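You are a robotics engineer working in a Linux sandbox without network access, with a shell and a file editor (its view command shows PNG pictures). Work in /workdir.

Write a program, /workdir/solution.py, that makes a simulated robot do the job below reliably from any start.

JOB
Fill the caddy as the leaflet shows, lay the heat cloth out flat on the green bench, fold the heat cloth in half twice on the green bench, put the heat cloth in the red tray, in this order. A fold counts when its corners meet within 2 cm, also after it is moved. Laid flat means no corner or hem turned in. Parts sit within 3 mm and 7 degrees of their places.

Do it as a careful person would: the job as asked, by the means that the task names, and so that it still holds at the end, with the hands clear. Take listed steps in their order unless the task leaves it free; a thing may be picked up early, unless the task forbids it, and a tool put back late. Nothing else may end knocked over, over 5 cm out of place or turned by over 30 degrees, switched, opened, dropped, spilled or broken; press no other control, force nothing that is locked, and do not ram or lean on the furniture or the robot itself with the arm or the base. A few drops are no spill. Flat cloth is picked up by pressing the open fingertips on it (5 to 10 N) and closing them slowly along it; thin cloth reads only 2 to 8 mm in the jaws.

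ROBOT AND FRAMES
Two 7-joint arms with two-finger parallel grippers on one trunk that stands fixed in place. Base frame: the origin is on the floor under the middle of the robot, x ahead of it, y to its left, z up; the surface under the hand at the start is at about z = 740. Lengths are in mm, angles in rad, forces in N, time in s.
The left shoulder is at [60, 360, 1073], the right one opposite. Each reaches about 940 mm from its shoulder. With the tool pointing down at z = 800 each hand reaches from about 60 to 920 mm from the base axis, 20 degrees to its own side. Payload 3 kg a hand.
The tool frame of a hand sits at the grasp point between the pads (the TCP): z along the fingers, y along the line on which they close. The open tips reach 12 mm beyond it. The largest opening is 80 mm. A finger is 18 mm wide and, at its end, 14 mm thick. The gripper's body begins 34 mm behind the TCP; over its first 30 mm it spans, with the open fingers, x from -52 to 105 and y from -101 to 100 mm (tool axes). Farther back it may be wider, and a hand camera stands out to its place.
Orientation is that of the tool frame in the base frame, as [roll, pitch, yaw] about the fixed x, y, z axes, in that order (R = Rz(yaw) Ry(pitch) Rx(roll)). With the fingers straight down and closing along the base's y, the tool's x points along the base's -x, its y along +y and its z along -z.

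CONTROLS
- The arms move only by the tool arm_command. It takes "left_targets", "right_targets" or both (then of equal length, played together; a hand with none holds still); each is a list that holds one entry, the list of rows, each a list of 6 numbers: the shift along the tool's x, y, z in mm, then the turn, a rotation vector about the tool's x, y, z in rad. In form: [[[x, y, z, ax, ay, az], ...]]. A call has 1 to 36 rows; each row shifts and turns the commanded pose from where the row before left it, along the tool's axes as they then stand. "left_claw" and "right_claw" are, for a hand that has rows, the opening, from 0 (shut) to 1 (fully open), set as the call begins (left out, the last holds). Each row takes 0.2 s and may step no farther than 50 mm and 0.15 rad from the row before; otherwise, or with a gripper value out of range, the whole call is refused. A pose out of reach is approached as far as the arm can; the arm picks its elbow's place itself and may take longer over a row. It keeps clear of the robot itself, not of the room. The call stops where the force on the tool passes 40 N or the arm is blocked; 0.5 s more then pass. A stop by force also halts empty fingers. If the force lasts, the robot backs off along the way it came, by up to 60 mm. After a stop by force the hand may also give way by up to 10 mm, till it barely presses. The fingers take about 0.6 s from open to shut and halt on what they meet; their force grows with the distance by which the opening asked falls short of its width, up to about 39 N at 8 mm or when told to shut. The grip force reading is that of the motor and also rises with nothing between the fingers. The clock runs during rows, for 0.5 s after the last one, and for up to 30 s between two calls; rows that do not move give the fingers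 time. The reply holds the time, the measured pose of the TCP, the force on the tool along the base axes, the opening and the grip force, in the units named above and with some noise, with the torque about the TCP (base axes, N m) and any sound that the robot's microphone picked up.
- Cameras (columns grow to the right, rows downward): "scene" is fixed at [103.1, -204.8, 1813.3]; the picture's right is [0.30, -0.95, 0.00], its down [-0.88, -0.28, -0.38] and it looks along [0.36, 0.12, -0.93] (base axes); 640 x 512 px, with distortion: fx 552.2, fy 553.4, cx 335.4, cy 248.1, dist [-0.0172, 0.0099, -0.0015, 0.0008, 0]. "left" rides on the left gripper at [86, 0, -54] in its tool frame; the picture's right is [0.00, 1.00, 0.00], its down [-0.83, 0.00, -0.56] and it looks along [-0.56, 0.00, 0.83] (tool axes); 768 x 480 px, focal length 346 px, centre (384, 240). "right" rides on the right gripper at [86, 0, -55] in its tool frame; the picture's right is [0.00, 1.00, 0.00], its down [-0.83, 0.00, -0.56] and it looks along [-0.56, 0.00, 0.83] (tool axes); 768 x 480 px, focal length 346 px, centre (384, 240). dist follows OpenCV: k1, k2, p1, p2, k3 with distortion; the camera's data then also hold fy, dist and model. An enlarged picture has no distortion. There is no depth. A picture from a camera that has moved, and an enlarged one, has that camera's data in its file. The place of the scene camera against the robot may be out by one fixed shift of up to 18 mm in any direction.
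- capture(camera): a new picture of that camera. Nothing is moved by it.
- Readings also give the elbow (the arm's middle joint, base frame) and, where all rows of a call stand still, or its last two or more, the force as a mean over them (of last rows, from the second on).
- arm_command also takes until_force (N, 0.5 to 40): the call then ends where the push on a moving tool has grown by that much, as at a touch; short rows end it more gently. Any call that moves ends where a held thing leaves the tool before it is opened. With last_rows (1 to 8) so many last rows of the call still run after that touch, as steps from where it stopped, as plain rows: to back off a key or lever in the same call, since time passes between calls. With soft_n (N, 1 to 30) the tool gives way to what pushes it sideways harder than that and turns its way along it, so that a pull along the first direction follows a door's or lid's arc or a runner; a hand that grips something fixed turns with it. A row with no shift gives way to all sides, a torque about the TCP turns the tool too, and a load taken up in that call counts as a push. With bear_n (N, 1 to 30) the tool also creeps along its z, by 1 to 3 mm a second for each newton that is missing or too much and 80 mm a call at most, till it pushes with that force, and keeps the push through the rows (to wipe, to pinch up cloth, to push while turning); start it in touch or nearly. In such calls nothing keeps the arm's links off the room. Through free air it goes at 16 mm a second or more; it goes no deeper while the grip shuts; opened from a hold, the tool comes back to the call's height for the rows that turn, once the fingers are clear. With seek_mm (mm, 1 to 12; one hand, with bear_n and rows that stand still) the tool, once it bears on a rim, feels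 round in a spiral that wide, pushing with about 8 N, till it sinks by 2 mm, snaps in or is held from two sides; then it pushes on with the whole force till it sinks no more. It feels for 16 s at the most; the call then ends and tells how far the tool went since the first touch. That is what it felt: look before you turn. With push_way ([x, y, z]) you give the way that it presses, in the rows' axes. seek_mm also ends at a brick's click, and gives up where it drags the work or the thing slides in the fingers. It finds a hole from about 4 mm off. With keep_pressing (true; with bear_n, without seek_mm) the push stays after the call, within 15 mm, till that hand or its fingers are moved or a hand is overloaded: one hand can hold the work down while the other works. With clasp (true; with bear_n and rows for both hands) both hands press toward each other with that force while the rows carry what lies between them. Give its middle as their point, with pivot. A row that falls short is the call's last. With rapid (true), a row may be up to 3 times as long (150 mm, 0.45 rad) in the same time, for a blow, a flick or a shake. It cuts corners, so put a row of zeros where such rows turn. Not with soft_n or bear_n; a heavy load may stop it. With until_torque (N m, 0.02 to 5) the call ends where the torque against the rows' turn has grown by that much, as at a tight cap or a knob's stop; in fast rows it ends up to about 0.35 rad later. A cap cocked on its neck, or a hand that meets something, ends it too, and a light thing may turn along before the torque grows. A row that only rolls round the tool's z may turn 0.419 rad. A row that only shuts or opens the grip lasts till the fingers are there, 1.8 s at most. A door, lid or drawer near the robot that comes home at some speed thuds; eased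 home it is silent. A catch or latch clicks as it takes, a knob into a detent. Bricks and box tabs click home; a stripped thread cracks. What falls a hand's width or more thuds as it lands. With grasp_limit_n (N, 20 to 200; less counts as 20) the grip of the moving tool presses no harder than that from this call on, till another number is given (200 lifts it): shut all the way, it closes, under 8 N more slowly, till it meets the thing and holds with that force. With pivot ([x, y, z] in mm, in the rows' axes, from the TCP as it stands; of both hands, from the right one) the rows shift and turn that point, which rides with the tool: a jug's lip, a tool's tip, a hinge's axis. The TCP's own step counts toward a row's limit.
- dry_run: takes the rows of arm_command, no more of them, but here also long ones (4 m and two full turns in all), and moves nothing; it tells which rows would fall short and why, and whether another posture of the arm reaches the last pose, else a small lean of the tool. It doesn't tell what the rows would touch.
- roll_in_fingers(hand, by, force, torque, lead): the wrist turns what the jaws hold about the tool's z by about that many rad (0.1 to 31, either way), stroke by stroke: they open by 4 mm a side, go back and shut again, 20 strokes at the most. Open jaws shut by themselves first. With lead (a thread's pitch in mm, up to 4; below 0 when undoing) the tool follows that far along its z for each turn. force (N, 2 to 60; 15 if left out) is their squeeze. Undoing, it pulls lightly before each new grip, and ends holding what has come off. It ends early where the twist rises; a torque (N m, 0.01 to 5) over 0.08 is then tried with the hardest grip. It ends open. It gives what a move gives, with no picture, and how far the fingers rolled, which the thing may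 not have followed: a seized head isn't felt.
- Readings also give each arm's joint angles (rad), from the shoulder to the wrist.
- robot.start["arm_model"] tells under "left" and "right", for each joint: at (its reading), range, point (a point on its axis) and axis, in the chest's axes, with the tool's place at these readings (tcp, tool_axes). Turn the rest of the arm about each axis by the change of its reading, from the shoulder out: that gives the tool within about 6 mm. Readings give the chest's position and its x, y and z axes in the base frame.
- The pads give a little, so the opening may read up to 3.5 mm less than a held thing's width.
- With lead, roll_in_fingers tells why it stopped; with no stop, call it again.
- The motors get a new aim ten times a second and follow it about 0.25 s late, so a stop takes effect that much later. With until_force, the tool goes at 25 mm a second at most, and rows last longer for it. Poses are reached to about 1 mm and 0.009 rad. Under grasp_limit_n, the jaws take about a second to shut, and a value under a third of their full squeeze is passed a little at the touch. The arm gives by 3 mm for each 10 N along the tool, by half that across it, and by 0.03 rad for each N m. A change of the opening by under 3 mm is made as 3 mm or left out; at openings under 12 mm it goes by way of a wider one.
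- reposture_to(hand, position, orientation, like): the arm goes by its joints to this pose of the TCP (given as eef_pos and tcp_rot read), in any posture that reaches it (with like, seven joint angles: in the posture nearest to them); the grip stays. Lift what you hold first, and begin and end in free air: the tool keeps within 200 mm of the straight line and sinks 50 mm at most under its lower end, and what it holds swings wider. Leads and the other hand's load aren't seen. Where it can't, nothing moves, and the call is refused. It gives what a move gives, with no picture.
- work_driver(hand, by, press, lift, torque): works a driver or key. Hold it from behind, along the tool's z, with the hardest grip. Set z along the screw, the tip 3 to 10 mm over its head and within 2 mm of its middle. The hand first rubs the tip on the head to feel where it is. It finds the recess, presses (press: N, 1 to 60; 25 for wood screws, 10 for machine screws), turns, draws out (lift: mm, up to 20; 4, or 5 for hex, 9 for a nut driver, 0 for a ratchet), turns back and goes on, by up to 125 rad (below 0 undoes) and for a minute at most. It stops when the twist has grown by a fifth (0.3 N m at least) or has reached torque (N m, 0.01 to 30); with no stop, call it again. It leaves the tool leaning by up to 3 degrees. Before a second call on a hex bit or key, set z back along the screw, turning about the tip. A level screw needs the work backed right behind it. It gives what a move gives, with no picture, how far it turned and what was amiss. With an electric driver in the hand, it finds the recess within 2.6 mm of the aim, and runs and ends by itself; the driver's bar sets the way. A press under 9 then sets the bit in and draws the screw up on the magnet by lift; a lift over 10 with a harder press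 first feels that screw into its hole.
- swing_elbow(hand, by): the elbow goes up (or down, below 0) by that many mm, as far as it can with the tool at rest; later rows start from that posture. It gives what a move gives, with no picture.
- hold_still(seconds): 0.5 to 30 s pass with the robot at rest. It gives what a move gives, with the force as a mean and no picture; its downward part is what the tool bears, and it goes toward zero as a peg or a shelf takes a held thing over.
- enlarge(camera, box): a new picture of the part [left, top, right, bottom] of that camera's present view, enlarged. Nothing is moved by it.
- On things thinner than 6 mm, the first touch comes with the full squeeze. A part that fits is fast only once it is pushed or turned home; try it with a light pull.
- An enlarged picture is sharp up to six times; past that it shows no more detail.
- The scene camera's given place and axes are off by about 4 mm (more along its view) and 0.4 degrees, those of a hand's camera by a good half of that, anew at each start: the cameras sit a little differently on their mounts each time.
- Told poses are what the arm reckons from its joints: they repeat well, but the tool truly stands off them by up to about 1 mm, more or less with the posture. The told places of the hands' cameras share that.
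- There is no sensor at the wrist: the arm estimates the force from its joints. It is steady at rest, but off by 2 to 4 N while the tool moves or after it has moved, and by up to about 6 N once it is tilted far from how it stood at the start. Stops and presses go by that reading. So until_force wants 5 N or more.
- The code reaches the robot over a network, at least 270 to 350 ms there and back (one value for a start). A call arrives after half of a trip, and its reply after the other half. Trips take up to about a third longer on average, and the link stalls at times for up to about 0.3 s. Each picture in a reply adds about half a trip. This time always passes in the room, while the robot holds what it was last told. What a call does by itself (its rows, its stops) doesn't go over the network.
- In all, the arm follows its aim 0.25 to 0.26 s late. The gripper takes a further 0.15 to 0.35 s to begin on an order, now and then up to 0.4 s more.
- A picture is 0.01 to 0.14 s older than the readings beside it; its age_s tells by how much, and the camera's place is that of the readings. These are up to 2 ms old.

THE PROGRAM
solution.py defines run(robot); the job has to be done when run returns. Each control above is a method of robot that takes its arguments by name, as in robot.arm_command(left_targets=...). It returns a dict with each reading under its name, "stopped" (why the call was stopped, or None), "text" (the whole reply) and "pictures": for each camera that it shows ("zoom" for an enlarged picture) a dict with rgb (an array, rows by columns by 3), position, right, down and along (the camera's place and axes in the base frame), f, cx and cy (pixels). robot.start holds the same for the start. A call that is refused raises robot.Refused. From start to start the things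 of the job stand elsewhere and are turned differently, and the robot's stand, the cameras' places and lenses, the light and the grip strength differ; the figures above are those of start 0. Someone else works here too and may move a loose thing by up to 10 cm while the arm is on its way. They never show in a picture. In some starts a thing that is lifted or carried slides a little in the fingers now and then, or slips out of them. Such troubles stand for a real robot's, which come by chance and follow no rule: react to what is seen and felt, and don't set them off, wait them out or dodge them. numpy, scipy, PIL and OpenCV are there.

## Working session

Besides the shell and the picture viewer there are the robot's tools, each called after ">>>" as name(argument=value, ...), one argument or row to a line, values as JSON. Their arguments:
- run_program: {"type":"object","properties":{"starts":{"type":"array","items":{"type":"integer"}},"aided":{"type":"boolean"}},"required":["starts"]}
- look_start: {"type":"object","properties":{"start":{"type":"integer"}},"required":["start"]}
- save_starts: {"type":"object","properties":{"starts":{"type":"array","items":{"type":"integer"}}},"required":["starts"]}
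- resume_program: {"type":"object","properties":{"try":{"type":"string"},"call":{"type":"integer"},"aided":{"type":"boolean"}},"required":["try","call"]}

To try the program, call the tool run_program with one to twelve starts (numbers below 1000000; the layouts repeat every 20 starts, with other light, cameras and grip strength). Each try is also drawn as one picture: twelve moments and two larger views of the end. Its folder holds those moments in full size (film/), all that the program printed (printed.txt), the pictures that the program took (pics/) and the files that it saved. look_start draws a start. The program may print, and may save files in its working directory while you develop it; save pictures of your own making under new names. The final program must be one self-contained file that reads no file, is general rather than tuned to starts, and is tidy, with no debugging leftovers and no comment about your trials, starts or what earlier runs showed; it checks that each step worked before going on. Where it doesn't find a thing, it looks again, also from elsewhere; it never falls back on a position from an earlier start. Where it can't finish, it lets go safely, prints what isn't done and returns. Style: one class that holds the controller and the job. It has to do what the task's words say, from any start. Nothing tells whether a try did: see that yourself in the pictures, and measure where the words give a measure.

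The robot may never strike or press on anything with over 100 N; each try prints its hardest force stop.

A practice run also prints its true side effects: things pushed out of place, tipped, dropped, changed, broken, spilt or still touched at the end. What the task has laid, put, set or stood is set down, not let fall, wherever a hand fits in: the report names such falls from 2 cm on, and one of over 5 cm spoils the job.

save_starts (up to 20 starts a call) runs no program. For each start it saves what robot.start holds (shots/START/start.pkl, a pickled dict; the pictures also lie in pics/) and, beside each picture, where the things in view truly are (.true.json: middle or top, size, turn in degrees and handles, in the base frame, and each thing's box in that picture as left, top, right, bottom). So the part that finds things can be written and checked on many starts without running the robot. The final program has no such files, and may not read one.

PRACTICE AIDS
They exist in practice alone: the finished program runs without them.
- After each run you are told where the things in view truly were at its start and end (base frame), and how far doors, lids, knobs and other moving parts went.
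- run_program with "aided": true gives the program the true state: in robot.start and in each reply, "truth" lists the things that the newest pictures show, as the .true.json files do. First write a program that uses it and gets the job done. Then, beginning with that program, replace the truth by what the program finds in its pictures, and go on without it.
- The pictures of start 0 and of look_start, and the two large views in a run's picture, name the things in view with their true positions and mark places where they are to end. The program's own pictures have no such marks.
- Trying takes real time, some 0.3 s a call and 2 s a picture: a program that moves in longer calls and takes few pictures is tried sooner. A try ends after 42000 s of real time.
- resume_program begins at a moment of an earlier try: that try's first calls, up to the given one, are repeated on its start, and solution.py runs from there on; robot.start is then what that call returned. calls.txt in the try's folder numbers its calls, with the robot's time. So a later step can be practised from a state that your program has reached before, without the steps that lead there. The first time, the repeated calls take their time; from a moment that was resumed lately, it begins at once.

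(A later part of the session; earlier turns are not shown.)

```bash
cd /workdir; cat src/40_control.py src/final/run.py dev/run_draws.py; cat dev/S2.sh
```

```text
class Unfinished(Exception):
    """A step of the job could not be done."""


class Job:
    """The controller of both arms, and the job that it does with them."""

    def __init__(self, robot):
        self.robot = robot
        self.readings = robot.hold_still(seconds=0.5)
        self.cameras = {hand: self.camera_on(hand) for hand in SHOULDERS}
        self.parking = {'left': tool_pose((400, 330), 1080, -40), 'right': tool_pose((400, -350), 1080, 20)}
        self.bench = self.leaflet = self.tray = self.tray_home = self.caddy = self.covered = self.square = None
        self.held = None   # the part that was last taken
        self.loose = []    # parts that stand on the bench
        self.seated = []   # parts that stand in the caddy
        self.failures = []  # poses of parts, and of the tool, at which a part could not be taken
        self.avoided = []  # places at which a pinch caught no cloth, or did no good
        self.released = []  # places at which the cloth was last let go

    # ------------------------------------------------------------ moving

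    def pose(self, hand):
        """The tool's pose, with its yaw counted on through the turns that the wrist has made."""
        turn = Rotation.from_euler('xyz', self.readings[hand + '_tcp_rot']) * DOWN.inv()
        pose = np.r_[self.readings[hand + '_eef_pos'], turn.as_euler('ZYX', degrees=True)]
        twist = np.degrees(self.readings[hand + '_joint angles'][6]) * (1 if hand == 'left' else -1)
        rough = bearing(wrist_offset(hand, pose)) + twist
        pose[3] = rough + wrap(pose[3] - rough)
        return pose

    def poses(self):
        return {hand: self.pose(hand) for hand in SHOULDERS}

    def width(self, hand):
        return self.readings[hand + '_gripper_width']

    def force(self, hand):
        return np.array(self.readings[hand + '_wrist_force'])

    def steps(self, paths, step):
        """The hands' common way through their paths, as poses by row and hand. All end together."""
        ways = [np.vstack([self.pose(hand), path]) for hand, path in paths.items()]
        corners = np.stack([np.pad(way, ((max(map(len, ways)) - len(way), 0), (0, 0)), 'edge') for way in ways], 1)
        poses = [corners[0]]
        for start, end in zip(corners, corners[1:]):
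            turn = (orientation(start).inv() * orientation(start + (end - start) / 100)).magnitude() * 100
            count = max(norm(end[:, :3] - start[:, :3]).max() / step, turn.max() / 0.14, 0.5)
            poses.extend(np.linspace(start, end, int(np.ceil(count)) + 1)[1:])
        return np.array(poses)

    def move(self, paths, step=48.0, opening=None, rest=0, **options):
        """Lead each hand through its pose or list of poses. False if stopped or left short."""
        poses = self.steps(paths, step)
        poses = np.concatenate([poses] + [poses[-1:]] * rest)
        for first in range(0, len(poses) - 1, 36):
            command = dict(options)
            for index, hand in enumerate(paths):
                command[hand + '_targets'] = [rows_between(poses[first:first + 37, index])]
                if opening is not None:
                    command[hand + '_claw'] = (opening[hand] if isinstance(opening, dict) else opening) / 80
            self.readings = self.robot.arm_command(**command)
            goals = poses[first:first + 37][-1]
            missed = max(norm(self.pose(hand)[:3] - goal[:3]) for hand, goal in zip(paths, goals))
            if self.readings['stopped'] or missed > 12:
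                return False
        return True

    def grip(self, hands, opening, rows=1, **options):
        """Set the opening of hands that stand still, or with None keep it."""
        for hand in hands:
            options[hand + '_targets'] = [[[0.0] * 6] * rows]
            if opening is not None:
                options[hand + '_claw'] = opening / 80
        self.readings = self.robot.arm_command(**options)

    def can_follow(self, paths):
        """Whether the arms can go along these paths from where they are."""
        poses = self.steps(paths, 48.0)
        poses = poses[np.unique(np.linspace(0, len(poses) - 1, 37).astype(int))]
        rows = {hand + '_targets': [rows_between(poses[:, index])] for index, hand in enumerate(paths)}
        try:
            return 'every row is in reach' in self.robot.dry_run(**rows)['text']
        except self.robot.Refused:
            return False

    def way(self, hand, start, goal, height):
        """Poses that lead up to a height at least, across within reach, and down to a goal."""
        def slow_climb(pose, top):  # among the things on the bench the rows are short
            return [raised(pose, level) for level in np.arange(pose[2] + 22, min(top - 10, 930), 22)]

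        ends = raised([start, goal], 0)
        ends[:, 2] = np.maximum([start[2], goal[2]], height)
        count = 2 + int(max(norm(ends[1, :3] - ends[0, :3]) / 44, np.abs(ends[1, 3:] - ends[0, 3:]).sum() / 7.8))
        level = within_reach(hand, np.linspace(*ends, count))
        if self.leaflet is not None and height < LEAFLET_TOP + 40:
            if clearance(level, 60, leaflet_points(self.leaflet)).min() < 15:
                return self.way(hand, start, goal, height + 30)
        return np.vstack(slow_climb(start, ends[0, 2]) + [level] + slow_climb(goal, ends[1, 2])[::-1] + [goal])

    def travel(self, hand, goal, height, opening=None):
        """Go to a pose over the top of things, and come to rest there."""
        return self.move({hand: self.way(hand, self.pose(hand), goal, height)}, opening=opening, rest=1)

    def reach(self, hand, goal, height, opening=None):
        """Travel with an empty hand. Where the arm jams, give it its usual posture, then the other arm too."""
        for jammed in ([], [hand], [OTHER[hand], hand]):
            for arm in jammed:
                self.reset_posture(arm)
            if self.travel(hand, goal, height, opening):
                return
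        raise Unfinished(f'the {hand} hand cannot get to {np.round(goal[:3])}')

    def reset_posture(self, hand):
        self.move({hand: within_reach(hand, raised([self.pose(hand)], max(self.pose(hand)[2], 1090)))})
        home = tool_pose(SHOULDERS[hand] + (400, 0, 0), 1120)
        with suppress(self.robot.Refused):
            self.readings = self.robot.reposture_to(
                hand=hand, position=home[:3].tolist(), orientation=orientation(home).as_euler('xyz').tolist(),
                like=[0.1, 0.0, 0.1, 2.2, 0.0, 1.0, 0.2])

    # ------------------------------------------------------------ looking

    def tool(self, hand):
        return self.pose(hand)[:3], orientation(self.pose(hand))

    def camera_on(self, hand):
        """How a hand's camera sits on its tool."""
        view = make_view(self.robot.capture(camera=hand)['pictures'][hand], self.tool(hand), self.width(hand))
        tcp, turn = self.tool(hand)
        return Record(offset=turn.inv().apply(view.position - tcp), axes=turn.inv().as_matrix() @ view.axes,
                      focal=view.focal, centre=view.centre, size=np.array(view.rgb.shape[1::-1]),
                      error=np.zeros(6), cast=None)

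    def look(self, hand, target=None, half=0.0):
        """A view of a hand's camera: all of it, or enlarged to a half width around a target."""
        camera, (tcp, turn) = self.cameras[hand], self.tool(hand)
        if target is None:
            picture = self.robot.capture(camera=hand)['pictures'][hand]
        else:
            local = (turn.inv().apply(target - tcp) - camera.offset) @ camera.axes
            size = np.minimum(camera.size * half * camera.focal / local[2] / camera.size[1], camera.size / 2)
            middle = np.clip(camera.centre + camera.focal * local[:2] / local[2], size, camera.size - size)
            frame = np.r_[middle - size, middle + size].round().astype(int).tolist()
            picture = self.robot.enlarge(camera=hand, box=frame)['pictures']['zoom']
        view = make_view(picture, (tcp, turn), self.width(hand))
        view.cast = camera.cast
        mount(view, camera.error)
        return view

    def look_from(self, place, height, pitch=34.0, yaw=0.0, target=None, half=0.0, hand='left'):
        """A view with a hand's camera at a place; a pitch of 34 makes it look straight down."""
        if not self.has_cloth(OTHER[hand]):
            self.park(OTHER[hand])
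        pose = pose_with(self.cameras[hand].offset, at(place, height), tool_pose(place, 0, yaw, pitch))
        self.reach(hand, within_reach(hand, pose[None])[0], min(pose[2], 1060), opening=80)
        return self.look(hand, target, half)

    def park(self, hand):
        """Take a hand out of the way; first straight away from the other one, if that is near."""
        pose, away = self.pose(hand), self.pose(hand)[:3] - self.pose(OTHER[hand])[:3]
        if norm(pose[:3] - self.parking[hand][:3]) > 20:
            if norm(away) < 230:
                aside = pose + np.r_[unit(away[:2]) * 100, 0, 0.4 * (OUTWARD[hand] - pose[3]), 0, 0]
                self.travel(hand, raised(aside, max(pose[2], 930)), 930)
            self.reach(hand, self.parking[hand], 1000, opening=80)
            self.raise_elbow(hand)

    def raise_elbow(self, hand):
        if self.readings[hand + '_elbow'][2] < 1320:
            self.note('swing', hand, self.readings[hand + '_elbow'])
            with suppress(self.robot.Refused):
                self.readings = self.robot.swing_elbow(hand=hand, by=1400 - self.readings[hand + '_elbow'][2])
            self.note('swung', self.readings[hand + '_elbow'])

    def things(self, but=None):
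        """Points on each thing that rises high above the bench."""
        return ([caddy_points(self.caddy), leaflet_points(self.leaflet)]
                + [part_points(part.name, part.pose) for part in self.loose if part is not but]
                + [part_points(part.name, self.hole_pose(part.hole), HOLE_FLOOR) for part in self.seated])

    def obstacles(self, but=None):
        return np.vstack(self.things(but) + [tray_points(self.tray)])

    def work(self):
        """Do the steps of the job in their order. If one fails, say what is left undone."""
        steps = {'fill the caddy': self.fill_caddy, 'lay out, fold and put away the cloth': self.tidy_cloth}
        try:
            for name, step in list(steps.items()):
                step()
                del steps[name]
        except (Unfinished, self.robot.Refused) as trouble:
            print(f'Not done: {"; ".join(steps)} ({trouble}).')
        finally:
            try:
                self.clear_hands()
            except (Unfinished, self.robot.Refused) as trouble:
                print(f'Not done: clear the hands ({trouble}).')


def run(robot):
    Job(robot).work()

LIMIT = 1100
_see = Job.see_cloth
def _limited(self, place):
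    if self.readings['t'] > LIMIT + getattr(self, 'grace', 0): raise Unfinished('dev time limit')
    return _see(self, place)
Job.see_cloth = _limited
_fs = Job.fold_and_stow
def _graced(self, cloth):
    self.grace = 500; r = _fs(self, cloth); self.grace = 0; return r
Job.fold_and_stow = _graced
def body(job):
    try:
        job.fill_caddy(); save_state(job); job.note('CADDY DONE')
        job.tidy_cloth(); job.note('ALL DONE')
    finally: job.clear_hands()
def run(robot): guarded(Job(Spy(robot)), body)
START = int(os.getcwd().split('start')[-1]) if 'start' in os.getcwd() else 0
_lf = Job.lay_folded
def hang(self, tag):
    X = _c4(self); I, B, A = self.inner, self.lower, {0, 1, 2, 3}
    if X is None:
        self.robot.capture(camera='right'); X = [np.array(t['own_corners']) for t in self.robot.last_truth if 'own_corners' in t][0]
    order = [list(s)[0] for s in ((A - I) & B, I & B, I - B, A - I - B)]
    p = self.pose('right'); a = 90 if len(self.qplan.lay) > 14 else 0; X = X[order] - p[:3] - orientation(p).apply(FINGERTIP)
    self.note('hang', tag, (X[:, :2] @ heading(a)).round(), (X[:, :2] @ heading(a + 2 * self.qplan.twist)).round(), X[:, 2].round(), self.width('right'))
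def lay_folded(self, paths, legs):
    if len(paths) > 1: return _lf(self, paths, legs)
    P = paths['right']; n = legs[2][0]
    def go(a, b, step, rest): return _lf(self, {'right': P[a:b]}, [(b - a, step, rest)])
    if not (go(0, 2, 16, 0) and go(2, 3, 25, 6)): return False
    hang(self, 'top')
    if not go(3, 3 + n, 12, 2): return False
    hang(self, 'low')
    if START in ROCK:
        p = P[2 + n]; tip = p[:3] + orientation(p).apply(FINGERTIP)
        self.lead({'right': np.array([pose_with(FINGERTIP, tip, p + (0, 0, 0, 0, d, 0)) for d in (-22, 20, -15, 12, -7, 0)])}, 12, 4); hang(self, 'rocked')
    if not go(3 + n, 7 + n, 15, 0): return False
    hang(self, 'straight')
    if not go(7 + n, 15 + n, 15, 0): return False
    self.stack(1)
    return go(15 + n, 20 + n, 4, 3)
Job.lay_folded = lay_folded
ROCK = (363, 355, 370, 373)
#!/bin/bash
# S2.sh RUN : one compact line per start
for d in /workdir/runs/$1_start*; do python - $d <<'P'
import sys,re
L=open(sys.argv[1]+'/log.txt').read().split('\n'); o=[]
for l in L:
    m=re.match(r'\[(\d+)\] (\S+) ?(.*)',l)
    if not m: continue
    t,k,r=m.groups()
    if k=='CADDY': o.append(f'C{t}')
    elif k=='ATTEMPT': o.append(f'|{t}:')
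    elif k=='kinds': o.append('h'+''.join(x[0] for x in re.findall(r"'(corner|hem)'",r)))
    elif k=='rubbed': o.append('r')
    elif k=='cloth' and ')' in r:
        s=float(re.findall(r'([\d.]+)\)\)$',r)[0]) if re.findall(r'([\d.]+)\)\)$',r) else 0
        if 0.6<s<0.9 or (s<=0.6 and not(0.49<s<0.56 or 0.24<s<0.29)): o.append(f'{s:.1f}'[1:])
    elif k=='FOLDED': o.append(('H' if r.startswith('330') else 'Q')+('+' if 'True' in r else '-')+(re.findall(r'(\d+)\]\)$',r) or ['?'])[0])
    elif k=='move' and 'passed its limit' in r: o.append('!'+re.search(r'at (\d+) N',r)[1]+'N')
    elif k=='move' and 'ELBOW' not in r: o.append('!slip' if 'left the tool' in r else '!stop')
    elif k=='ALL': o.append(f'DONE{t}')
    elif k=='UNFINISHED': o.append('UNF '+r)
    elif k=='Traceback': o.append('CRASH')
print(sys.argv[1].split('start')[-1],' '.join(o))
P
done
```

```bash
cd /workdir; cat src/30_cloth_vision.py; dev/S2.sh 158
```

```text
# ---------------------------------------------------------------- seeing the cloth

CLOTH = 330.0
CLOTH_TOP = BENCH + 1.5


def height_map(views, cells):
    """The height of the surface over each cell, from where the grain of the views agrees best.

    Where glare leaves no grain, it is taken to be low.
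    """
    def smooth(image, width):
        return cv2.GaussianBlur(image, (0, 0), width)

    grains = []
    for view in views:
        grey = np.log(view.rgb.mean(-1) + 10)
        grain = smooth(grey, 0.8) - smooth(grey, 3.0)
        grains.append(np.dstack([grain / np.sqrt(smooth(grain ** 2, 3.0) + 1e-5), view.free]))
    levels = np.r_[np.arange(-3, 15, 1.0), np.arange(15, 70, 2.0)]
    agreement = []
    for level in levels:
        seen = [sample(view, grain, at(cells, BENCH + level)) for view, grain in zip(views, grains)]
        pairs = [(one[..., 1] * other[..., 1], one[..., 0] * other[..., 0]) for one, other in combinations(seen, 2)]
        agreement.append(smooth(sum(free * match for free, match in pairs), 3.0)
                         / np.maximum(smooth(sum(free for free, _ in pairs), 3.0), 0.5))
    glare = np.max([sample(view, view.rgb[..., 1], at(cells, CLOTH_TOP)) for view in views], 0) > 245
    return np.float32(np.where(glare & (np.max(agreement, 0) < 0.35), 3, levels[np.argmax(agreement, 0)]))


def mounting_shift(views, cells):
    """How far a camera is out sideways, from two views that it took at one place, half a turn apart."""
    points, step = at(cells, CLOTH_TOP), cells[1, 0, 0] - cells[0, 0, 0]
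    first, second = (cv2.GaussianBlur(blend([view], 'bench', points)[0], (0, 0), 2) for view in views)
    free = grown(blend(views, 'bench', points)[1] > 1.99, -12)
    with suppress(cv2.error):
        warp = cv2.findTransformECC(first, second, np.eye(2, 3, dtype=np.float32), cv2.MOTION_TRANSLATION,
                                    (3, 50, 1e-5), np.uint8(free), 5)[1]
        return np.clip(warp[::-1, 2] * step @ views[0].axes[:2, :2] / 2, -9, 9)
    return np.zeros(2)


def outline_of(mask, cells, spacing=2.0):
    """The border of a mask as evenly spaced points, counterclockwise."""
    border = max(cv2.findContours(np.uint8(mask), cv2.RETR_EXTERNAL, cv2.CHAIN_APPROX_NONE)[0], key=len)[:, 0]
    points = cells[border[:, 1], border[:, 0]]
    points = sum(np.roll(points, shift, 0) * weight for shift, weight in ((-1, 0.25), (0, 0.5), (1, 0.25)))
    if cv2.contourArea(np.float32(points), oriented=True) < 0:
        points = points[::-1]
    lengths = np.r_[0, np.cumsum(norm(np.diff(points, axis=0)))]
    return np.column_stack([np.interp(np.arange(0, lengths[-1], spacing), lengths, axis) for axis in points.T])


def find_cloth(views, cells, allowed):
    """The cloth as the views show it: its mask, heights, outline and share of its full area. Or None."""
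    step = cells[1, 0, 0] - cells[0, 0, 0]
    colour, _ = blend(views, 'cloth', at(cells, CLOTH_TOP))
    mask = largest(opened(binary_fill_holes((colour > 0.6) & allowed), 2 / step))
    if mask.sum() * step ** 2 < 0.05 * CLOTH ** 2:
        return None
    heights = cv2.medianBlur(height_map(views, cells), 5)
    return Record(cells=cells, mask=mask, heights=heights, outline=outline_of(mask, cells),
                  centre=cells[mask].mean(0), share=mask.sum() * step ** 2 / CLOTH ** 2)


def value_at(cloth, values, points):
    """The values of a map of the cloth's cells at points."""
    indices = (points - cloth.cells[0, 0]) / (cloth.cells[1, 0, 0] - cloth.cells[0, 0, 0])
    return map_coordinates(np.float32(values), np.moveaxis(indices, -1, 0), order=1)


def height_near(cloth, place, radius, percentile=70):
    near = cloth.mask & (norm(cloth.cells - place) < radius)
    return float(np.percentile(cloth.heights[near], percentile)) if near.any() else 0.0


def meeting(first, second):
    """Where two lines meet, each given by a point and a direction."""
    normal = across(second[1])
    slope = first[1] @ normal
    return first[0] + first[1] * ((second[0] - first[0]) @ normal) / (slope if abs(slope) > 1e-6 else 1e-6)


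def find_tips(outline, reach, widest):
    """The inner angle at each point of an outline, over so many points to either side, and a mask of its tips."""
    back, ahead = (np.roll(outline, shift, 0) - outline for shift in (reach, -reach))
    angles = (bearing(back.T) - bearing(ahead.T)) % 360
    return angles, (angles == minimum_filter1d(angles, 2 * reach - 1, mode='wrap')) & (angles < widest)


def find_holds(cloth, deep=False):
    """The places of the outline at which the cloth may be taken: its tips, and where it runs straight.

    Each has the directions of its hems, ahead and back, and a worth that is highest for a true corner.
    A deep hold has both fingers on the cloth, and so takes only the top layer.
    """
    outline = cloth.outline
    angles, tips = find_tips(outline, 11, 125)
    straight = (np.abs(angles - 180) < 25) & (np.arange(len(outline)) % 7 == 0)
    holds = []
    for index in np.flatnonzero(tips | straight):
        place = outline[index]
        if tips[index]:
            arms = [outline[(index + way * np.arange(4, 17)) % len(outline)] for way in (1, -1)]
            lines = [(arm.mean(0), unit(arm[-5:].mean(0) - arm[:5].mean(0))) for arm in arms]
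            hems, blunt = [way for _, way in lines], norm(meeting(*lines) - place)
            bend = max(np.ptp((arm - point) @ across(way)) for arm, (point, way) in zip(arms, lines))
            worth = (np.interp(angles[index], (45, 75, 103, 125), (0.4, 1, 1, 0.4))
                     * np.interp(bend, (2, 8), (1, 0.6)) * np.interp(blunt, (3, 9), (1, 0.6)))
            place = meeting(*lines) if blunt < 4 else place
        else:
            hems = unit(outline[(index + 11) % len(outline)] - outline[index - 11]) * [[1], [-1]]
            worth = np.interp(abs(angles[index] - 180), (8, 25), (0.6, 0.45))
        holds.append(Record(place=place, hems=hems, worth=worth, angle=angles[index], along=2.0 * index, deep=deep))
    return holds


def fit_quadrangle(outline):
    """The corners, counterclockwise, of the four-sided shape that an outline follows."""
    corners = cv2.boxPoints(cv2.minAreaRect(np.float32(outline))).astype(float)
    if cv2.contourArea(np.float32(corners), oriented=True) < 0:
        corners = corners[::-1]
    for reach in (25, 8, 4):
        lines = []
        for start, end in zip(corners, np.roll(corners, -1, 0)):
            way, length = unit(end - start), norm(end - start)
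            along, inside = (outline - start) @ way, (outline - start) @ across(way)
            near = (along > 20) & (along < length - 20) & (np.abs(inside) < reach)
            slope, offset = np.polyfit(along[near], inside[near], 1) if near.sum() > 20 else (0, 0)
            lines.append((start + across(way) * offset, unit(way + across(way) * slope)))
        corners = np.array([meeting(lines[index - 1], lines[index]) for index in range(4)])
    return corners


def find_corners(cloth):
    """The corners of a cloth that lies four-sided: where each should be, its true tip, and the way out."""
    corners = fit_quadrangle(cloth.outline)
    sides = unit(np.roll(corners, -1, 0) - corners)
    ways = unit(np.roll(sides, 1, 0) - sides)
    return corners, cloth.outline[(cloth.outline @ ways.T).argmax(0)], ways


def find_middles(cloth):
    """The middle of each side of a cloth that lies four-sided, halfway between its tips, and the ways in."""
    tips = find_corners(cloth)[1]
    ways = unit(np.roll(tips, -1, 0) - tips)
    middles = (np.roll(tips, -1, 0) + tips) / 2
    for middle, way in zip(middles, ways):
        along, inside = (cloth.outline - middle) @ way, (cloth.outline - middle) @ across(way)
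        middle += across(way) * np.median(inside[np.argsort(np.abs(along) + np.abs(inside) / 4)[:9]])
    return middles, across(ways)


def side_toward(cloth, direction):
    """The middle of the side of the cloth that faces a direction, and the way in from there."""
    middles, ways = find_middles(cloth)
    index = (ways @ heading(direction)).argmin()
    return middles[index], ways[index]


def flaw_at(cloth, place, way, lack):
    """What is amiss at a place on the outline: how much cloth is lacking there, and how far it stands up.

    It is a tent if it also stands up well inside the hem's proper line, and a curl otherwise.
    """
    edge, behind = (height_near(cloth, place - way * depth, 6, 50) for depth in (6, max(25 - lack, 10)))
    thickness = height_near(cloth, place - way * 8, 20)
    height, tent = min(max(edge, behind), 2 * thickness + 3), behind > 8 and thickness > 6.5
    high = cloth.mask & (norm(cloth.cells - place) < 36) & (cloth.heights > 0.75 * height)
    if tent and high.any():
        place = place + across(way) * ((cloth.cells[high].mean(0) - place) @ across(way))
    return Record(place=place, way=way, lack=lack, height=height, tent=tent, thickness=thickness)


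def find_flaws(cloth):
    """Where the cloth falls short of a full square or stands up, worst first, each with the way to its hem's middle.

    Of two opposite hems that may be the cause of a lack, the one that is turned in is the thicker.
    """
    tree, (corners, tips, ways) = KDTree(cloth.outline), find_corners(cloth)
    ends = np.where(norm(tips - corners)[:, None] > 9, corners, tips)
    sides = np.roll(ends, -1, 0) - ends
    lacks = np.maximum(CLOTH - 2 - norm(sides), 0)
    shares = np.linspace(0.1, 0.9, 17)[:, None]
    flaws = []
    for index, (corner, end, side) in enumerate(zip(corners, ends, sides)):
        outward = -across(unit(side))
        hem = end + side * shares + outward * np.interp(shares, (0, 1), lacks[[index - 1, index - 3]])
        for points, way, (most, highest) in ((corner[None], ways[index], (9, 8.5)), (hem, outward, (10, 14))):
            depths, nearest = tree.query(points)
            depths *= value_at(cloth, cloth.mask, points) < 0.5
            found = [flaw_at(cloth, place, unit(point - place + 10 * way) if depth else way, depth)
                     for point, place, depth in zip(points, cloth.outline[nearest], depths)]
            sizes = np.array([max(flaw.lack / most, flaw.height / highest) for flaw in found])
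            weights = np.cumsum(sizes ** 3 * (sizes > 1))
            if weights[-1]:
                flaws.append(found[np.searchsorted(weights, weights[-1] / 2)])
    for flaw in flaws:
        hem = unit(sides[np.abs(sides @ flaw.way).argmin()])
        flaw.hem = hem * np.sign((cloth.centre - flaw.place) @ hem)
    flaws = [flaw for flaw in flaws if flaw.thickness > 4.5 or not any(
        flaw.way @ other.way < -0.95 and other.thickness >= flaw.thickness + 2 for other in flaws)]
    return sorted(flaws, key=lambda flaw: -max(flaw.lack, flaw.height) * min(flaw.thickness + 1, 8))


def side_lengths(corners):
    return norm(np.roll(corners, -1, 0) - corners)


def is_flat(cloth):
    """Whether the cloth is a full square, with straight hems and sharp corners."""
    corners, tips, _ = find_corners(cloth)
    hems = np.linspace(corners, np.roll(corners, -1, 0), 40)
    lacks = KDTree(cloth.outline).query(hems)[0] * (value_at(cloth, cloth.mask, hems) < 0.5)
    return side_lengths(corners).min() > CLOTH - 9 and side_lengths(tips).min() > CLOTH - 13 and lacks.max() < 8


def is_oblong(cloth, length):
    """Whether the cloth is a rectangle of half its width and a length."""
    corners, tips, _ = find_corners(cloth)
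    excess = np.sort(side_lengths(corners)) - np.repeat((CLOTH / 2, length), 2)
    return -8 < excess.min() and excess.max() < 16 and norm(tips - corners).max() < 40


def loose_corners(cloth, crease):
    """The corners of a folded cloth that lie opposite the direction of the crease: their tips, ways out and heights."""
    return [Record(place=tip, way=way, height=min(height_near(cloth, tip - way * 14, 14, 85), 20))
            for _, tip, way in zip(*find_corners(cloth)) if way @ heading(crease) < -0.4]


def raggedness(view, corner, floor):
    """About how far the layers of a loose corner are apart, over a floor at a height.

    It shows in how blunt and how notched the corner is, and in the span of the tips that stick out of it.
    """
    cells = grid(corner.place - 100, corner.place + 100, 0.5)
    mask = largest(opened(blend([view], 'cloth', at(cells, BENCH + 4))[0] > 0.5, 1))
    if mask.mean() < 0.02:
        return np.inf
    outline = outline_of(mask, cells, 1.0)
    outline = outline - outline[(outline @ corner.way).argmax()]
    near = np.float32(outline[norm(outline) < 55])
    notch = -gap(cv2.convexHull(near)[:, 0], near).min()
    frames = (turned(near, turn - bearing(corner.way)) for turn in range(20, 71))
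    blunt = min(points.max(0).sum() - points.sum(1).max() for points in frames)
    tips = outline[find_tips(outline, 4, 140)[1] & (norm(outline) < 45)]
    return max(blunt + 2 * notch, np.hypot(norm(tips[:, None] - tips).max(initial=0), corner.height - floor - 2))
342 C280 |359: .3 hch hcc H+10 !slip Q+10 Q+9 DONE856 !stop
349 C283 |362: .3 hcc hcc r H+7 !slip Q+14 r Q+15 !stop Q+17 DONE936
350 C288 |364: .3 hch !slip .9 .9 hcc hcc hcc hcc r r r H+12 !slip Q+16 r Q+17 Q+17 DONE1317
352 C307 |382: .3 hch !slip hcc H+29 hcc |733: hhc .2 hhh !stop .2 hhh !58N hhc UNF dev time limit
353 C285 |362: .4 hcc !stop .4 hhc !59N .3 !stop hch .2 hhc .2 hch hcc !stop !stop !stop !stop hcc UNF dev time limit
355 C304 |385: .4 hcc r H+13 !slip Q+27 hc |810: hcc .3 hch !48N .3 hhc UNF dev time limit
359 C283 |362: .3 hch hcc !114N hcc hcc r r r r H+11 !slip Q+23 r Q+23 Q+22 DONE1250
360 !slip !slip C411 |488: .4 hch hcc H+8 !slip Q+22 r Q+21 hc |979: hch !stop UNF dev time limit
363 C349 |428: .3 hch hcc hcc r hcc r r r H+13 !slip Q-54 hh |1281: UNF dev time limit
367 C269 |346: hhc .2 hhc !slip hhc !slip !stop hhh !slip .3 hhh .4 hhh .3 hcc UNF dev time limit
370 !slip C440 |519: .3 hch hcc H+7 !slip !slip !slip Q+29 hc |1006: .3 hcc !46N hcc !slip UNF dev time limit
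373 C287 |365: .4 hcc H+10 !slip !slip !stop .2 hc |718: hcc !55N .4 hhh !slip .6 .6 hcc !stop .4 hhh !slip UNF dev time limit
```

```bash
cd /workdir; cat dev/hooks.py dev/lab_c.py; ls dev
```

```text
# ---- dev hooks (not in the final file)
import os, pickle, time, traceback
np.set_printoptions(precision=2, suppress=True, linewidth=200)
def _note(self, *a):
    with open('log.txt', 'a') as f: f.write(f"[{self.readings['t']:.0f}] " + ' '.join(str(np.round(x, 2) if isinstance(x, (float, np.floating)) else x) for x in a).replace('array', '').replace('np.float64', '') + '\n')
Job.note = _note
def _trace(name, show=lambda s, r, a: ''):
    f = getattr(Job, name)
    def g(self, *a, **k):
        r = f(self, *a, **k); t = show(self, r, a)
        if t is not None: self.note(name, t)
        return r
    setattr(Job, name, g)
def _odd(s, r, a):
    extra = [l for l in s.readings['text'].split('\n') if not l.startswith(('t:', 'left_', 'right_', 'stops so far', 'chest', 'left joints', 'right joints'))]
    if r is False and 'as much as was asked' not in str(extra): return (extra, [(h, s.pose(h).round(), np.atleast_2d(a[0][h])[-1].round()) for h in a[0]])
_trace('move', _odd)
_trace('can_follow', lambda s, r, a: None if r else 'no')
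_trace('reset_posture')
_look = Job.look
def _keep(self, hand, *a, **k):
    v = _look(self, hand, *a, **k); self.nv = getattr(self, 'nv', 0) + 1
    os.makedirs('views', exist_ok=True)
    pickle.dump(dict(png=cv2.imencode('.png', v.rgb.astype(np.uint8))[1], hand=hand, told=v.told, focal=v.focal, centre=v.centre, cast=v.cast, err=self.cameras[hand].error,
                     pose=self.pose(hand), poses={h: self.pose(h) for h in SHOULDERS}, width=self.width(hand), t=self.readings['t'], truth=getattr(self.robot, 'last_truth', None),
                     known={k: getattr(self, k, None) for k in ('caddy', 'leaflet', 'bench', 'tray')}), open(f'views/{self.nv:03d}.pkl', 'wb'))
    return v
Job.look = _keep
class Spy:
    def __init__(s, robot): s.r = robot; s.last_truth = None; s.Refused = robot.Refused; s.start = robot.start
    def __getattr__(s, n):
        f = getattr(s.r, n)
        def g(**k):
            r = f(**k)
            if n in ('capture', 'enlarge') and r.get('truth') is not None: s.last_truth = r['truth']
            return r
        return g
def ortho(cloth):
    pts = at(cloth.cells, BENCH + np.where(cloth.mask, cv2.GaussianBlur(cloth.heights, (0, 0), 2), 1.5))
    v = cloth.views[-1]; im = sample(v, v.rgb, pts); free = sample(v, v.free, pts) > 0.99
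    for v in cloth.views[:-1]:
        im[~free] = sample(v, v.rgb, pts)[~free]; free |= sample(v, v.free, pts) > 0.99
    im = im * 170 / np.percentile(im[cloth.mask].max(-1), 80)
    return np.ascontiguousarray(np.clip(im, 0, 255).astype(np.uint8)[::-1, ::-1])
def _show(self, cloth, plan, tag=''):
    os.makedirs('steps', exist_ok=True); self.ns = getattr(self, 'ns', 0) + 1
    im = ortho(cloth); n = im.shape[0]
    px = lambda p: tuple(int(round(n - 1 - a)) for a in ((np.asarray(p)[:2] - cloth.cells[0, 0]) / 1.25)[::-1])
    truth = [t for t in (getattr(self.robot, 'last_truth', None) or []) if 'own_corners' in t]
    pickle.dump(dict(cloth={k: v for k, v in vars(cloth).items() if k not in ('views', 'cells')}, origin=cloth.cells[0, 0], shape=cloth.cells.shape, im=cv2.imencode('.jpg', im, [1, 95])[1], truth=truth and truth[0],
                     plan=plan, view=self.nv, t=self.readings['t'], known={k: getattr(self, k, None) for k in ('caddy', 'leaflet', 'bench', 'tray', 'square')}), open(f'steps/{self.ns:02d}.pkl', 'wb'))
    for t in truth:
        for i, c in enumerate(t['own_corners']): cv2.circle(im, px(c), 3, (0, 255, 255), -1); cv2.putText(im, str(i), px(np.array(c[:2]) + (4, -4)), 0, 0.6, (0, 255, 255), 2)
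    for hand, p in (plan.pinches.items() if plan else []):
        d = across(heading(p.along)) * p.opening / 2
        cv2.line(im, px(p.place - d), px(p.place + d), (255, 0, 255) if hand == 'left' else (255, 255, 0), 2)
    if hasattr(plan, 'track'):
        cv2.arrowedLine(im, px(plan.track[0]), px(plan.track[-1]), (255, 0, 255) if plan.hand == 'left' else (255, 255, 0), 2)
        for h, p in plan.pinches.items(): cv2.circle(im, px(p.place), 6, (255, 0, 255) if h == 'left' else (255, 255, 0), 1)
    cv2.putText(im, f"{self.ns} t{self.readings['t']:.0f} {cloth.share:.2f} {tag}", (4, 20), 0, 0.7, (255, 255, 255), 2)
    cv2.imwrite(f'steps/{self.ns:02d}.png', im[..., ::-1])
    self.note('STEP', self.ns, truth and np.round(truth[0]['own_corners']).tolist(), plan and {h: (p.round(), round(plan.pinches[h].opening)) for h, p in plan.poses.items()})
Job.show = _show
def save_state(job): pickle.dump({k: v for k, v in vars(job).items() if k not in ('robot', 'readings')}, open('state.pkl', 'wb'))
def restore(robot, src):
    job = Job(Spy(robot)); n = os.getcwd().split('start')[-1]
    vars(job).update(pickle.load(open(f'/workdir/runs/{src}_start{n}/state.pkl', 'rb'))); job.nv = job.ns = 0; job.parking['right'][1] = max(job.tray[1] - 60, -480)
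    return job
def guarded(job, f):
    try: f(job)
    except Unfinished as e: job.note('UNFINISHED', e)
    except Exception: job.note(traceback.format_exc()); print('CRASH')
    job.note('end')
def corners_now(job):
    job.robot.capture(camera='left')
    t = [t for t in job.robot.last_truth if 'own_corners' in t]
    return np.array(t[0]['own_corners']) if t else None
_trace('grip', lambda s, r, a: (s.readings['stopped'], [(h, s.pose(h)[:3], s.force(h), s.width(h)) for h in a[0]]) if s.readings['stopped'] else None)
def _truth(self):
    t = [t for t in (self.robot.capture(camera='scene').get('truth') or []) if 'own_corners' in t] if self.robot.start.get('truth') else []
    if not t: return None
    c = np.array(t[0]['own_corners']); d = sorted(round(float(norm(a - b))) for a, b in combinations(c, 2))
    if d[-1] < 120 or d[1] < 60: return (c - c[0] * (1, 1, 0) - (0, 0, 741)).astype(int).tolist() if d[-1] < 120 else '', d[-1:] if d[-1] < 120 else d[:2]
    return c.astype(int).tolist(), d
Job.truth = _truth
def _c4(self):
    t = [t for t in (self.robot.capture(camera='scene').get('truth') or []) if 'own_corners' in t] if self.robot.start.get('truth') else []
    return np.array(t[0]['own_corners']) if t else None
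def _mark(self, name, direction, plan=None):
    X = _c4(self); self.qplan = plan; self.draws = 0
    if X is not None: setattr(self, name, set(np.argsort(X[:, :2] @ heading(direction))[2:].tolist())); return getattr(self, name)
Job.mark = _mark
def _stack(self, aside):
    plan = self.qplan; X = _c4(self); self.draws = getattr(self, 'draws', 0) + 1
    if X is None: return
    I, B, A = self.inner, self.lower, {0, 1, 2, 3}
    try: order = [list(s)[0] for s in ((A - I) & B, I & B, I - B, A - I - B)]
    except IndexError: order = [0, 1, 2, 3]
    h, = plan.poses; X = X[order]; self.D = max(norm(a - b) for a, b in combinations(X, 2)); z = X[:, 2] - 741; X = X - X[1]
    a, tw = plan.place[2], plan.twist; self.D2 = max(norm((a - b)[:2]) for a, b in combinations(X, 2))
    self.note('stack', aside, round(tw), (-X[:, :2] @ heading(a + tw)).round().astype(int), (-X[:, :2] @ heading(a - tw)).round().astype(int), z.astype(int), round(self.D), round(self.D2), self.width(h))
Job.stack = _stack
def _elbow(s, r, a):
    low = [(h, np.round(s.readings[h + '_elbow']), s.pose(h).round()) for h in a[0] if s.readings.get(h + '_elbow', [0, 0, 1e4])[2] < 1150]
    if low and s.readings['t'] > getattr(s, 'te', 0): s.te = s.readings['t'] + 30; return 'ELBOW', low
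_trace('move', _elbow)
def _report(self, cloth, length, crease):
    corners, tips, _ = find_corners(cloth); sides = np.sort(side_lengths(corners))
    self.note('FOLDED', length, is_oblong(cloth, length), sides.round(), [c.height for c in loose_corners(cloth, crease)], self.truth()); self.show(cloth, None, f'{sides.round()}')
Job.report = _report
# cloth-only lab: parts stay where they stand
DRAWS = (np.inf,)
_room = Job.room_at
def room_at(self, cells):
    r = _room(self, cells)
    for p in (self.loose if self.tray_home is not None else []): r = np.minimum(r, norm(cells - p.pose[:2]) - 25)
    return r
Job.room_at = room_at
def prepare(job):
    views = job.survey(); job.calibrate_camera()
    job.find_loose(views, list(TUBE_COLOURS + ('candle', 'candle', 'block', 'glue')))
    job.see_tray()
    for hand in SHOULDERS: job.align_camera(hand)
    job.tray_home = job.tray; job.make_room(); save_state(job); job.note('ATTEMPT', 0)
def state(job, tag):
    c = job.see_cloth(job.square[:2]); job.show(c, None, tag)
    job.note('RESULT', tag, round(c.share, 2), is_flat(c), [(f.place.round(), round(f.lack), round(f.height), 'T' * bool(f.tent)) for f in find_flaws(c)] if c.share > 0.9 else ''); return c
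def run(robot): guarded(Job(Spy(robot)), body)
START = int(os.getcwd().split('start')[-1]) if 'start' in os.getcwd() else 0
A1.py
CALL.sh
CC.py
EAR.py
EAR2.py
EX.py
FL.py
FL2.py
FS.py
G.py
H.py
HANG.py
INS.py
K.py
L.sh
L2.sh
L3.sh
LL.sh
LY.py
LY2.py
P1.py
P2.py
PAR.py
PP.py
PR.py
PW.py
Q.py
Q2.py
Q3.py
QC.py
QF.py
QV.py
RB.py
S.py
S2.sh
SC.py
SN.py
T2.py
TR.py
TS.py
TS2.py
U.py
UC.py
V.py
W.py
W.sh
W2.py
W3.sh
WG.py
X.sh
Z.py
__pycache__
data.py
ed.py
heaps.py
hooks.py
lab_base.py
lab_c.py
lab_q.py
lab_s.py
lay.py
layout_runs.txt
layouts.pkl
lib.py
mk.sh
mont.py
mq.sh
ms.sh
params.txt
plotlay.py
pstat.py
run_all.py
run_caddy.py
run_draws.py
run_drop.py
run_fold.py
run_force.py
run_hang.py
run_lab.py
run_lab0.py
run_lab2.py
run_look.py
run_mid.py
run_relays.py
run_resume.py
run_rev.py
run_rub.py
run_slant.py
run_spread.py
run_sweep.py
run_sym.py
run_tent.py
run_var.py
run_wide.py
run_x.py
smoke.py
steps.py
tflaw.py
tholds.py
tlay.py
tlying.py
tmid.py
tparts.py
tplan.py
truth.py
tslip.py
tsurvey.py
tv.py
two.py
variants.txt
```

```bash
cd /workdir; grep -n -B6 -A3 "114 N" runs/158_start359/log.txt | cut -c1-700; for s in 349 350 352 353 355 370 373 342 367; do echo == $s; grep -h "passed its limit" runs/158_start$s/log.txt | cut -c1-520; done
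```

```text
43-[499] STEP 2 [[411.0, 205.0, 741.0], [404.0, -120.0, 741.0], [733.0, -128.0, 748.0], [677.0, 122.0, 741.0]] {'left': (([423., 177., 753., -95.,   0.,   2.]), 39), 'right': (([417., -96., 753.,  86.,   0.,  -2.]), 39)}
44-[499] kinds {'left': 'corner', 'right': 'corner'}
45-[511] pinch [('left', (758.1), 4.0, 28.0), ('right', (755.7), 2.5, 28.2)]
46-[519] taut 286.8 [(1.8, ([-2.1,  0. , -1.4])), (2.5, ([-0.7, -0.3,  0.9]))]
47-[519] lay -1 124 370 0 False
48-[530] laid [2.9, 2.5]
49:[535] move (['stopped in row 1 (left hand): the force on the tool passed its limit at 114 N (the readings are from after the stop); the commanded pose is now the measured one'], [('left', ([447., 144., 754., -90.,   0.,  -0.]), ([446., 143., 756., -90.,   0.,   0.])), ('right', ([ 446., -143.,  755.,   90.,    0.,   -0.]), ([ 446., -143.,  756.,   90.,    0.,    0.]))])
50-[572] cloth (([568.18, -11.04]), (1.0390409779614325))
51-[572] flaws False [(([739., 131.]), 16, 3, 4, '', 0)]
52-[580] swing left [2.0, 599.0, 1288.2]
== 349
[498] grip ('stopped in row 1 (left hand): the force on the tool passed its limit at 51 N (the readings are from after the stop); the commanded pose is now the measured one', [('left', ([413.8, 149. , 755.6]), ([ 0.1, -0.6,  0. ]), 16.8), ('right', ([ 424. , -130.6,  753.9]), ([-2.3, -1.9,  1.2]), 16.3)])
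== 350
[700] grip ('stopped in row 2 (right hand): the force on the tool passed its limit at 63 N (the readings are from after the stop); the commanded pose is now the measured one', [('left', ([388.6,  22.1, 753. ]), ([ 0.1,  1.7, -1.1]), 17.8), ('right', ([ 366.7, -247.8,  754.7]), ([2. , 1. , 2.4]), 16.0)])
== 352
[1042] move (['stopped in row 1 (right hand): the force on the tool passed its limit at 58 N (the readings are from after the stop); the commanded pose is now the measured one'], [('left', ([584.,   8., 756., -90.,   8.,  -0.]), ([584.,   8., 757., -90.,   8.,   0.])), ('right', ([ 585., -228.,  757.,   90.,   -0.,    0.]), ([ 584., -229.,  756.,   90.,    0.,    0.]))])
== 353
[529] move (['stopped in row 1 (right hand): the force on the tool passed its limit at 59 N (the readings are from after the stop); the commanded pose is now the measured one'], [('left', ([545.,  15., 758., -70.,  16.,   0.]), ([545.,  15., 758., -70.,  16.,   0.])), ('right', ([ 643., -251.,  755.,  110.,   -0.,    0.]), ([ 642., -251.,  756.,  110.,    0.,    0.]))])
== 355
[1033] move (['stopped in row 1 (right hand): the force on the tool passed its limit at 48 N (the readings are from after the stop); the commanded pose is now the measured one'], [('left', ([396.,  55., 756., -90.,   0.,   0.]), ([396.,  54., 756., -90.,   0.,   0.])), ('right', ([ 397., -234.,  756.,   90.,   -0.,   -0.]), ([ 396., -234.,  756.,   90.,    0.,    0.]))])
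== 370
[1077] move (['stopped in row 1 (left hand): the force on the tool passed its limit at 46 N (the readings are from after the stop); the commanded pose is now the measured one'], [('left', ([362.,  20., 755., -80.,  -0.,   0.]), ([363.,  21., 756., -80.,   0.,   0.])), ('right', ([ 414., -264.,  756.,  100.,   -0.,   -0.]), ([ 413., -264.,  756.,  100.,    0.,    0.]))])
== 373
[803] move (['stopped in row 1 (right hand): the force on the tool passed its limit at 55 N (the readings are from after the stop); the commanded pose is now the measured one'], [('left', ([317., -53., 756., -65.,   0.,   0.]), ([317., -52., 756., -65.,   0.,   0.])), ('right', ([ 438., -314.,  754.,  115.,    0.,   -0.]), ([ 439., -313.,  756.,  115.,    0.,    0.]))])
== 342
== 367
```

```bash
cd /workdir; for d in runs/158_start*; do echo == $d; grep -hE "\] (hang|stack|soft)" $d/log.txt | cut -c1-200; done
```

```text
== runs/158_start342
[702] soft 5.6 5.4
[711] hang top [-14. -16. -29. -35.] [ 9. -8.  3.  8.] [-208. -209. -214. -211.] 5.0
[717] hang low [ -7. -11. -23. -29.] [ 7. -8.  5.  8.] [-208. -210. -215. -212.] 5.0
[725] hang straight [-203. -199. -203. -202.] [ 6. 15. 14. 17.] [-27. -26. -25. -24.] 4.5
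[731] stack 1 -45 [9 0 5 3] [-3  0  2  4] [0 1 2 3] 10 10 4.2
[735] stack 0 -45 [8 0 5 3] [-4  0  2  4] [0 1 2 3] 10 9 4.8
== runs/158_start349
[731] soft 5.8 7.0
[740] hang top [  5.  -8. -21. -20.] [14.  3.  4.  8.] [-208. -218. -212. -212.] 5.1
[746] hang low [  9.  -4. -17. -16.] [14.  3.  4.  8.] [-208. -218. -212. -212.] 5.1
[754] hang straight [-198. -198. -200. -200.] [25. 35. 24. 26.] [-27. -25. -17. -16.] 5.1
[760] stack 1 -45 [7 0 9 8] [-8  0 -8 -5] [ 0  2 10 11] 14 12 4.9
[764] stack 0 -45 [6 0 9 7] [-8  0 -8 -6] [ 0  2 10 10] 14 12 5.3
== runs/158_start350
[1111] soft 5.6 6.6
[1122] hang top [31. 11. -0. -1.] [ -1. -10.  -6.  11.] [-210. -215. -211. -216.] 4.8
[1133] hang low [ 21. -19. -27. -29.] [-4.  2. -8. 11.] [-209. -217. -213. -215.] 4.4
[1143] hang straight [-206. -201. -199. -200.] [11. 19.  6. 20.] [-27. -23. -14. -16.] 4.0
[1150] stack 1 45 [10  0  7  0] [ -5   0 -11   0] [ 0  3 13 11] 16 13 4.0
[1154] stack 0 45 [ 9  0  6 -1] [ -5   0 -11   0] [ 0  3 13 11] 16 13 4.4
== runs/158_start352
== runs/158_start353
== runs/158_start355
[672] soft 5.4 6.0
[684] hang top [  1. -10. -14. -16.] [  9.   1. -11.  11.] [-220. -216. -222. -214.] 4.8
[695] hang low [-10. -23. -26. -25.] [  7. -14. -26.   4.] [-219. -216. -222. -215.] 4.4
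[701] hang rocked [-19. -30. -34. -35.] [  6. -16. -26.   1.] [-219. -216. -221. -215.] 4.2
[711] hang straight [-202. -204. -209. -201.] [ 9.  2.  1. 25.] [-24. -23. -20. -24.] 4.2
[718] stack 1 45 [ -5   0   5 -15] [ 4  0  1 17] [0 1 4 0] 26 26 4.1
[722] stack 0 45 [ -4   0   6 -13] [ 5  0  1 18] [0 2 4 0] 27 26 4.6
== runs/158_start359
[1052] soft 5.8 4.4
[1062] hang top [ -7. -33. -34. -48.] [ 10. -10. -13.  -3.] [-217. -214. -214. -211.] 5.0
[1067] hang low [ -2. -29. -29. -42.] [  8.  -7. -13.  -3.] [-217. -215. -214. -213.] 5.0
[1074] hang straight [-203. -204. -201. -202.] [21. 10.  6.  7.] [-26. -19. -19. -11.] 5.0
[1081] stack 1 -45 [-8  0  1  0] [ 8  0 -5 -3] [ 1  9  8 17] 21 16 5.0
[1085] stack 0 -45 [-7  0  1  1] [ 9  0 -5 -4] [ 0  9  8 16] 22 16 5.0
== runs/158_start360
[806] soft 5.7 5.0
[818] hang top [19. 21.  8. -9.] [11.  2. -4.  7.] [-216. -217. -218. -213.] 5.7
[828] hang low [ -7. -12. -31. -40.] [ 16.  -6. -22.  -7.] [-216. -216. -215. -209.] 4.9
[838] hang straight [-200. -204. -204. -199.] [-6.  1. -3. 14.] [-25. -24. -20. -12.] 4.9
[846] stack 1 45 [  1   0   2 -11] [-8  0 -3  7] [ 0  1  6 14] 24 19 4.6
[850] stack 0 45 [  0   0   2 -10] [-8  0 -3  7] [ 0  1  5 14] 22 17 4.9
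== runs/158_start363
[1137] soft 5.7 4.7
[1148] hang top [-18. -29. -26. -39.] [ 21.  -0. -10.  -0.] [-213. -214. -219. -210.] 5.7
[1158] hang low [-24. -38. -30. -45.] [ 17.  -7. -25. -13.] [-213. -214. -218. -208.] 5.1
[1165] hang rocked [-27. -40. -32. -48.] [ 20.  -8. -25.  -9.] [-213. -213. -218. -207.] 5.1
[1176] hang straight [-184. -199. -206. -202.] [52. 25.  3.  8.] [-18. -16. -25. -16.] 4.6
[1183] stack 1 45 [-28   0  19  13] [ 14   0 -14 -13] [ 8 10  0 10] 55 54 4.3
[1187] stack 0 45 [-27   0  18  12] [ 15   0 -16 -14] [ 8  9  1 10] 55 55 4.6
== runs/158_start367
== runs/158_start370
[861] soft 5.1 5.9
[872] hang top [26. 22. 15. 11.] [16.  6. -7. 10.] [-212. -216. -215. -209.] 5.1
[883] hang low [  2.  -6. -18. -17.] [ 24.   4. -14.   4.] [-214. -218. -214. -209.] 4.8
[890] hang rocked [ -1. -13. -27. -24.] [ 26.   3. -14.   6.] [-214. -219. -215. -209.] 4.8
[901] hang straight [-193. -203. -202. -195.] [38. 22. 13. 28.] [-24. -24. -21. -20.] 4.8
[909] stack 1 45 [-17   0   5  -9] [ 9  0 -9  1] [3 3 6 6] 28 28 4.1
[913] stack 0 45 [-16   0   5  -8] [11  0 -9  2] [4 3 6 6] 29 28 4.4
== runs/158_start373
[598] soft 5.5 4.1
[611] hang top [35. 21. 13.  8.] [ 5. -8. -9.  6.] [-209. -214. -219. -209.] 4.6
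```

```bash
cd /workdir; grep -nE " 5(2[89]|3[0-9]|4[0-9])\.[0-9]" runs/158_start359/calls.txt | cut -c1-260; echo; grep -nE " 5(2[0-9]|3[0-9])\.[0-9]" runs/158_start353/calls.txt | cut -c1-260; ls runs/158_start359
```

```text
247:247 529.1 s arm_command
248:248 530.4 s arm_command
249:249 533.5 s arm_command
250:250 534.8 s arm_command
251:251 536.3 s arm_command
252:252 538.3 s arm_command
253:253 540.0 s arm_command
254:254 541.4 s arm_command
255:255 543.5 s arm_command
256:256 549.4 s arm_command

248:248 522.4 s arm_command
249:249 524.5 s arm_command
250:250 527.6 s arm_command
251:251 528.9 s arm_command
252:252 530.4 s arm_command
253:253 532.3 s arm_command
254:254 534.0 s arm_command
255:255 536.2 s arm_command
256:256 538.4 s arm_command
calls.txt
film
film.png
log.txt
pics
printed.txt
solution.py
state.pkl
steps
views
```

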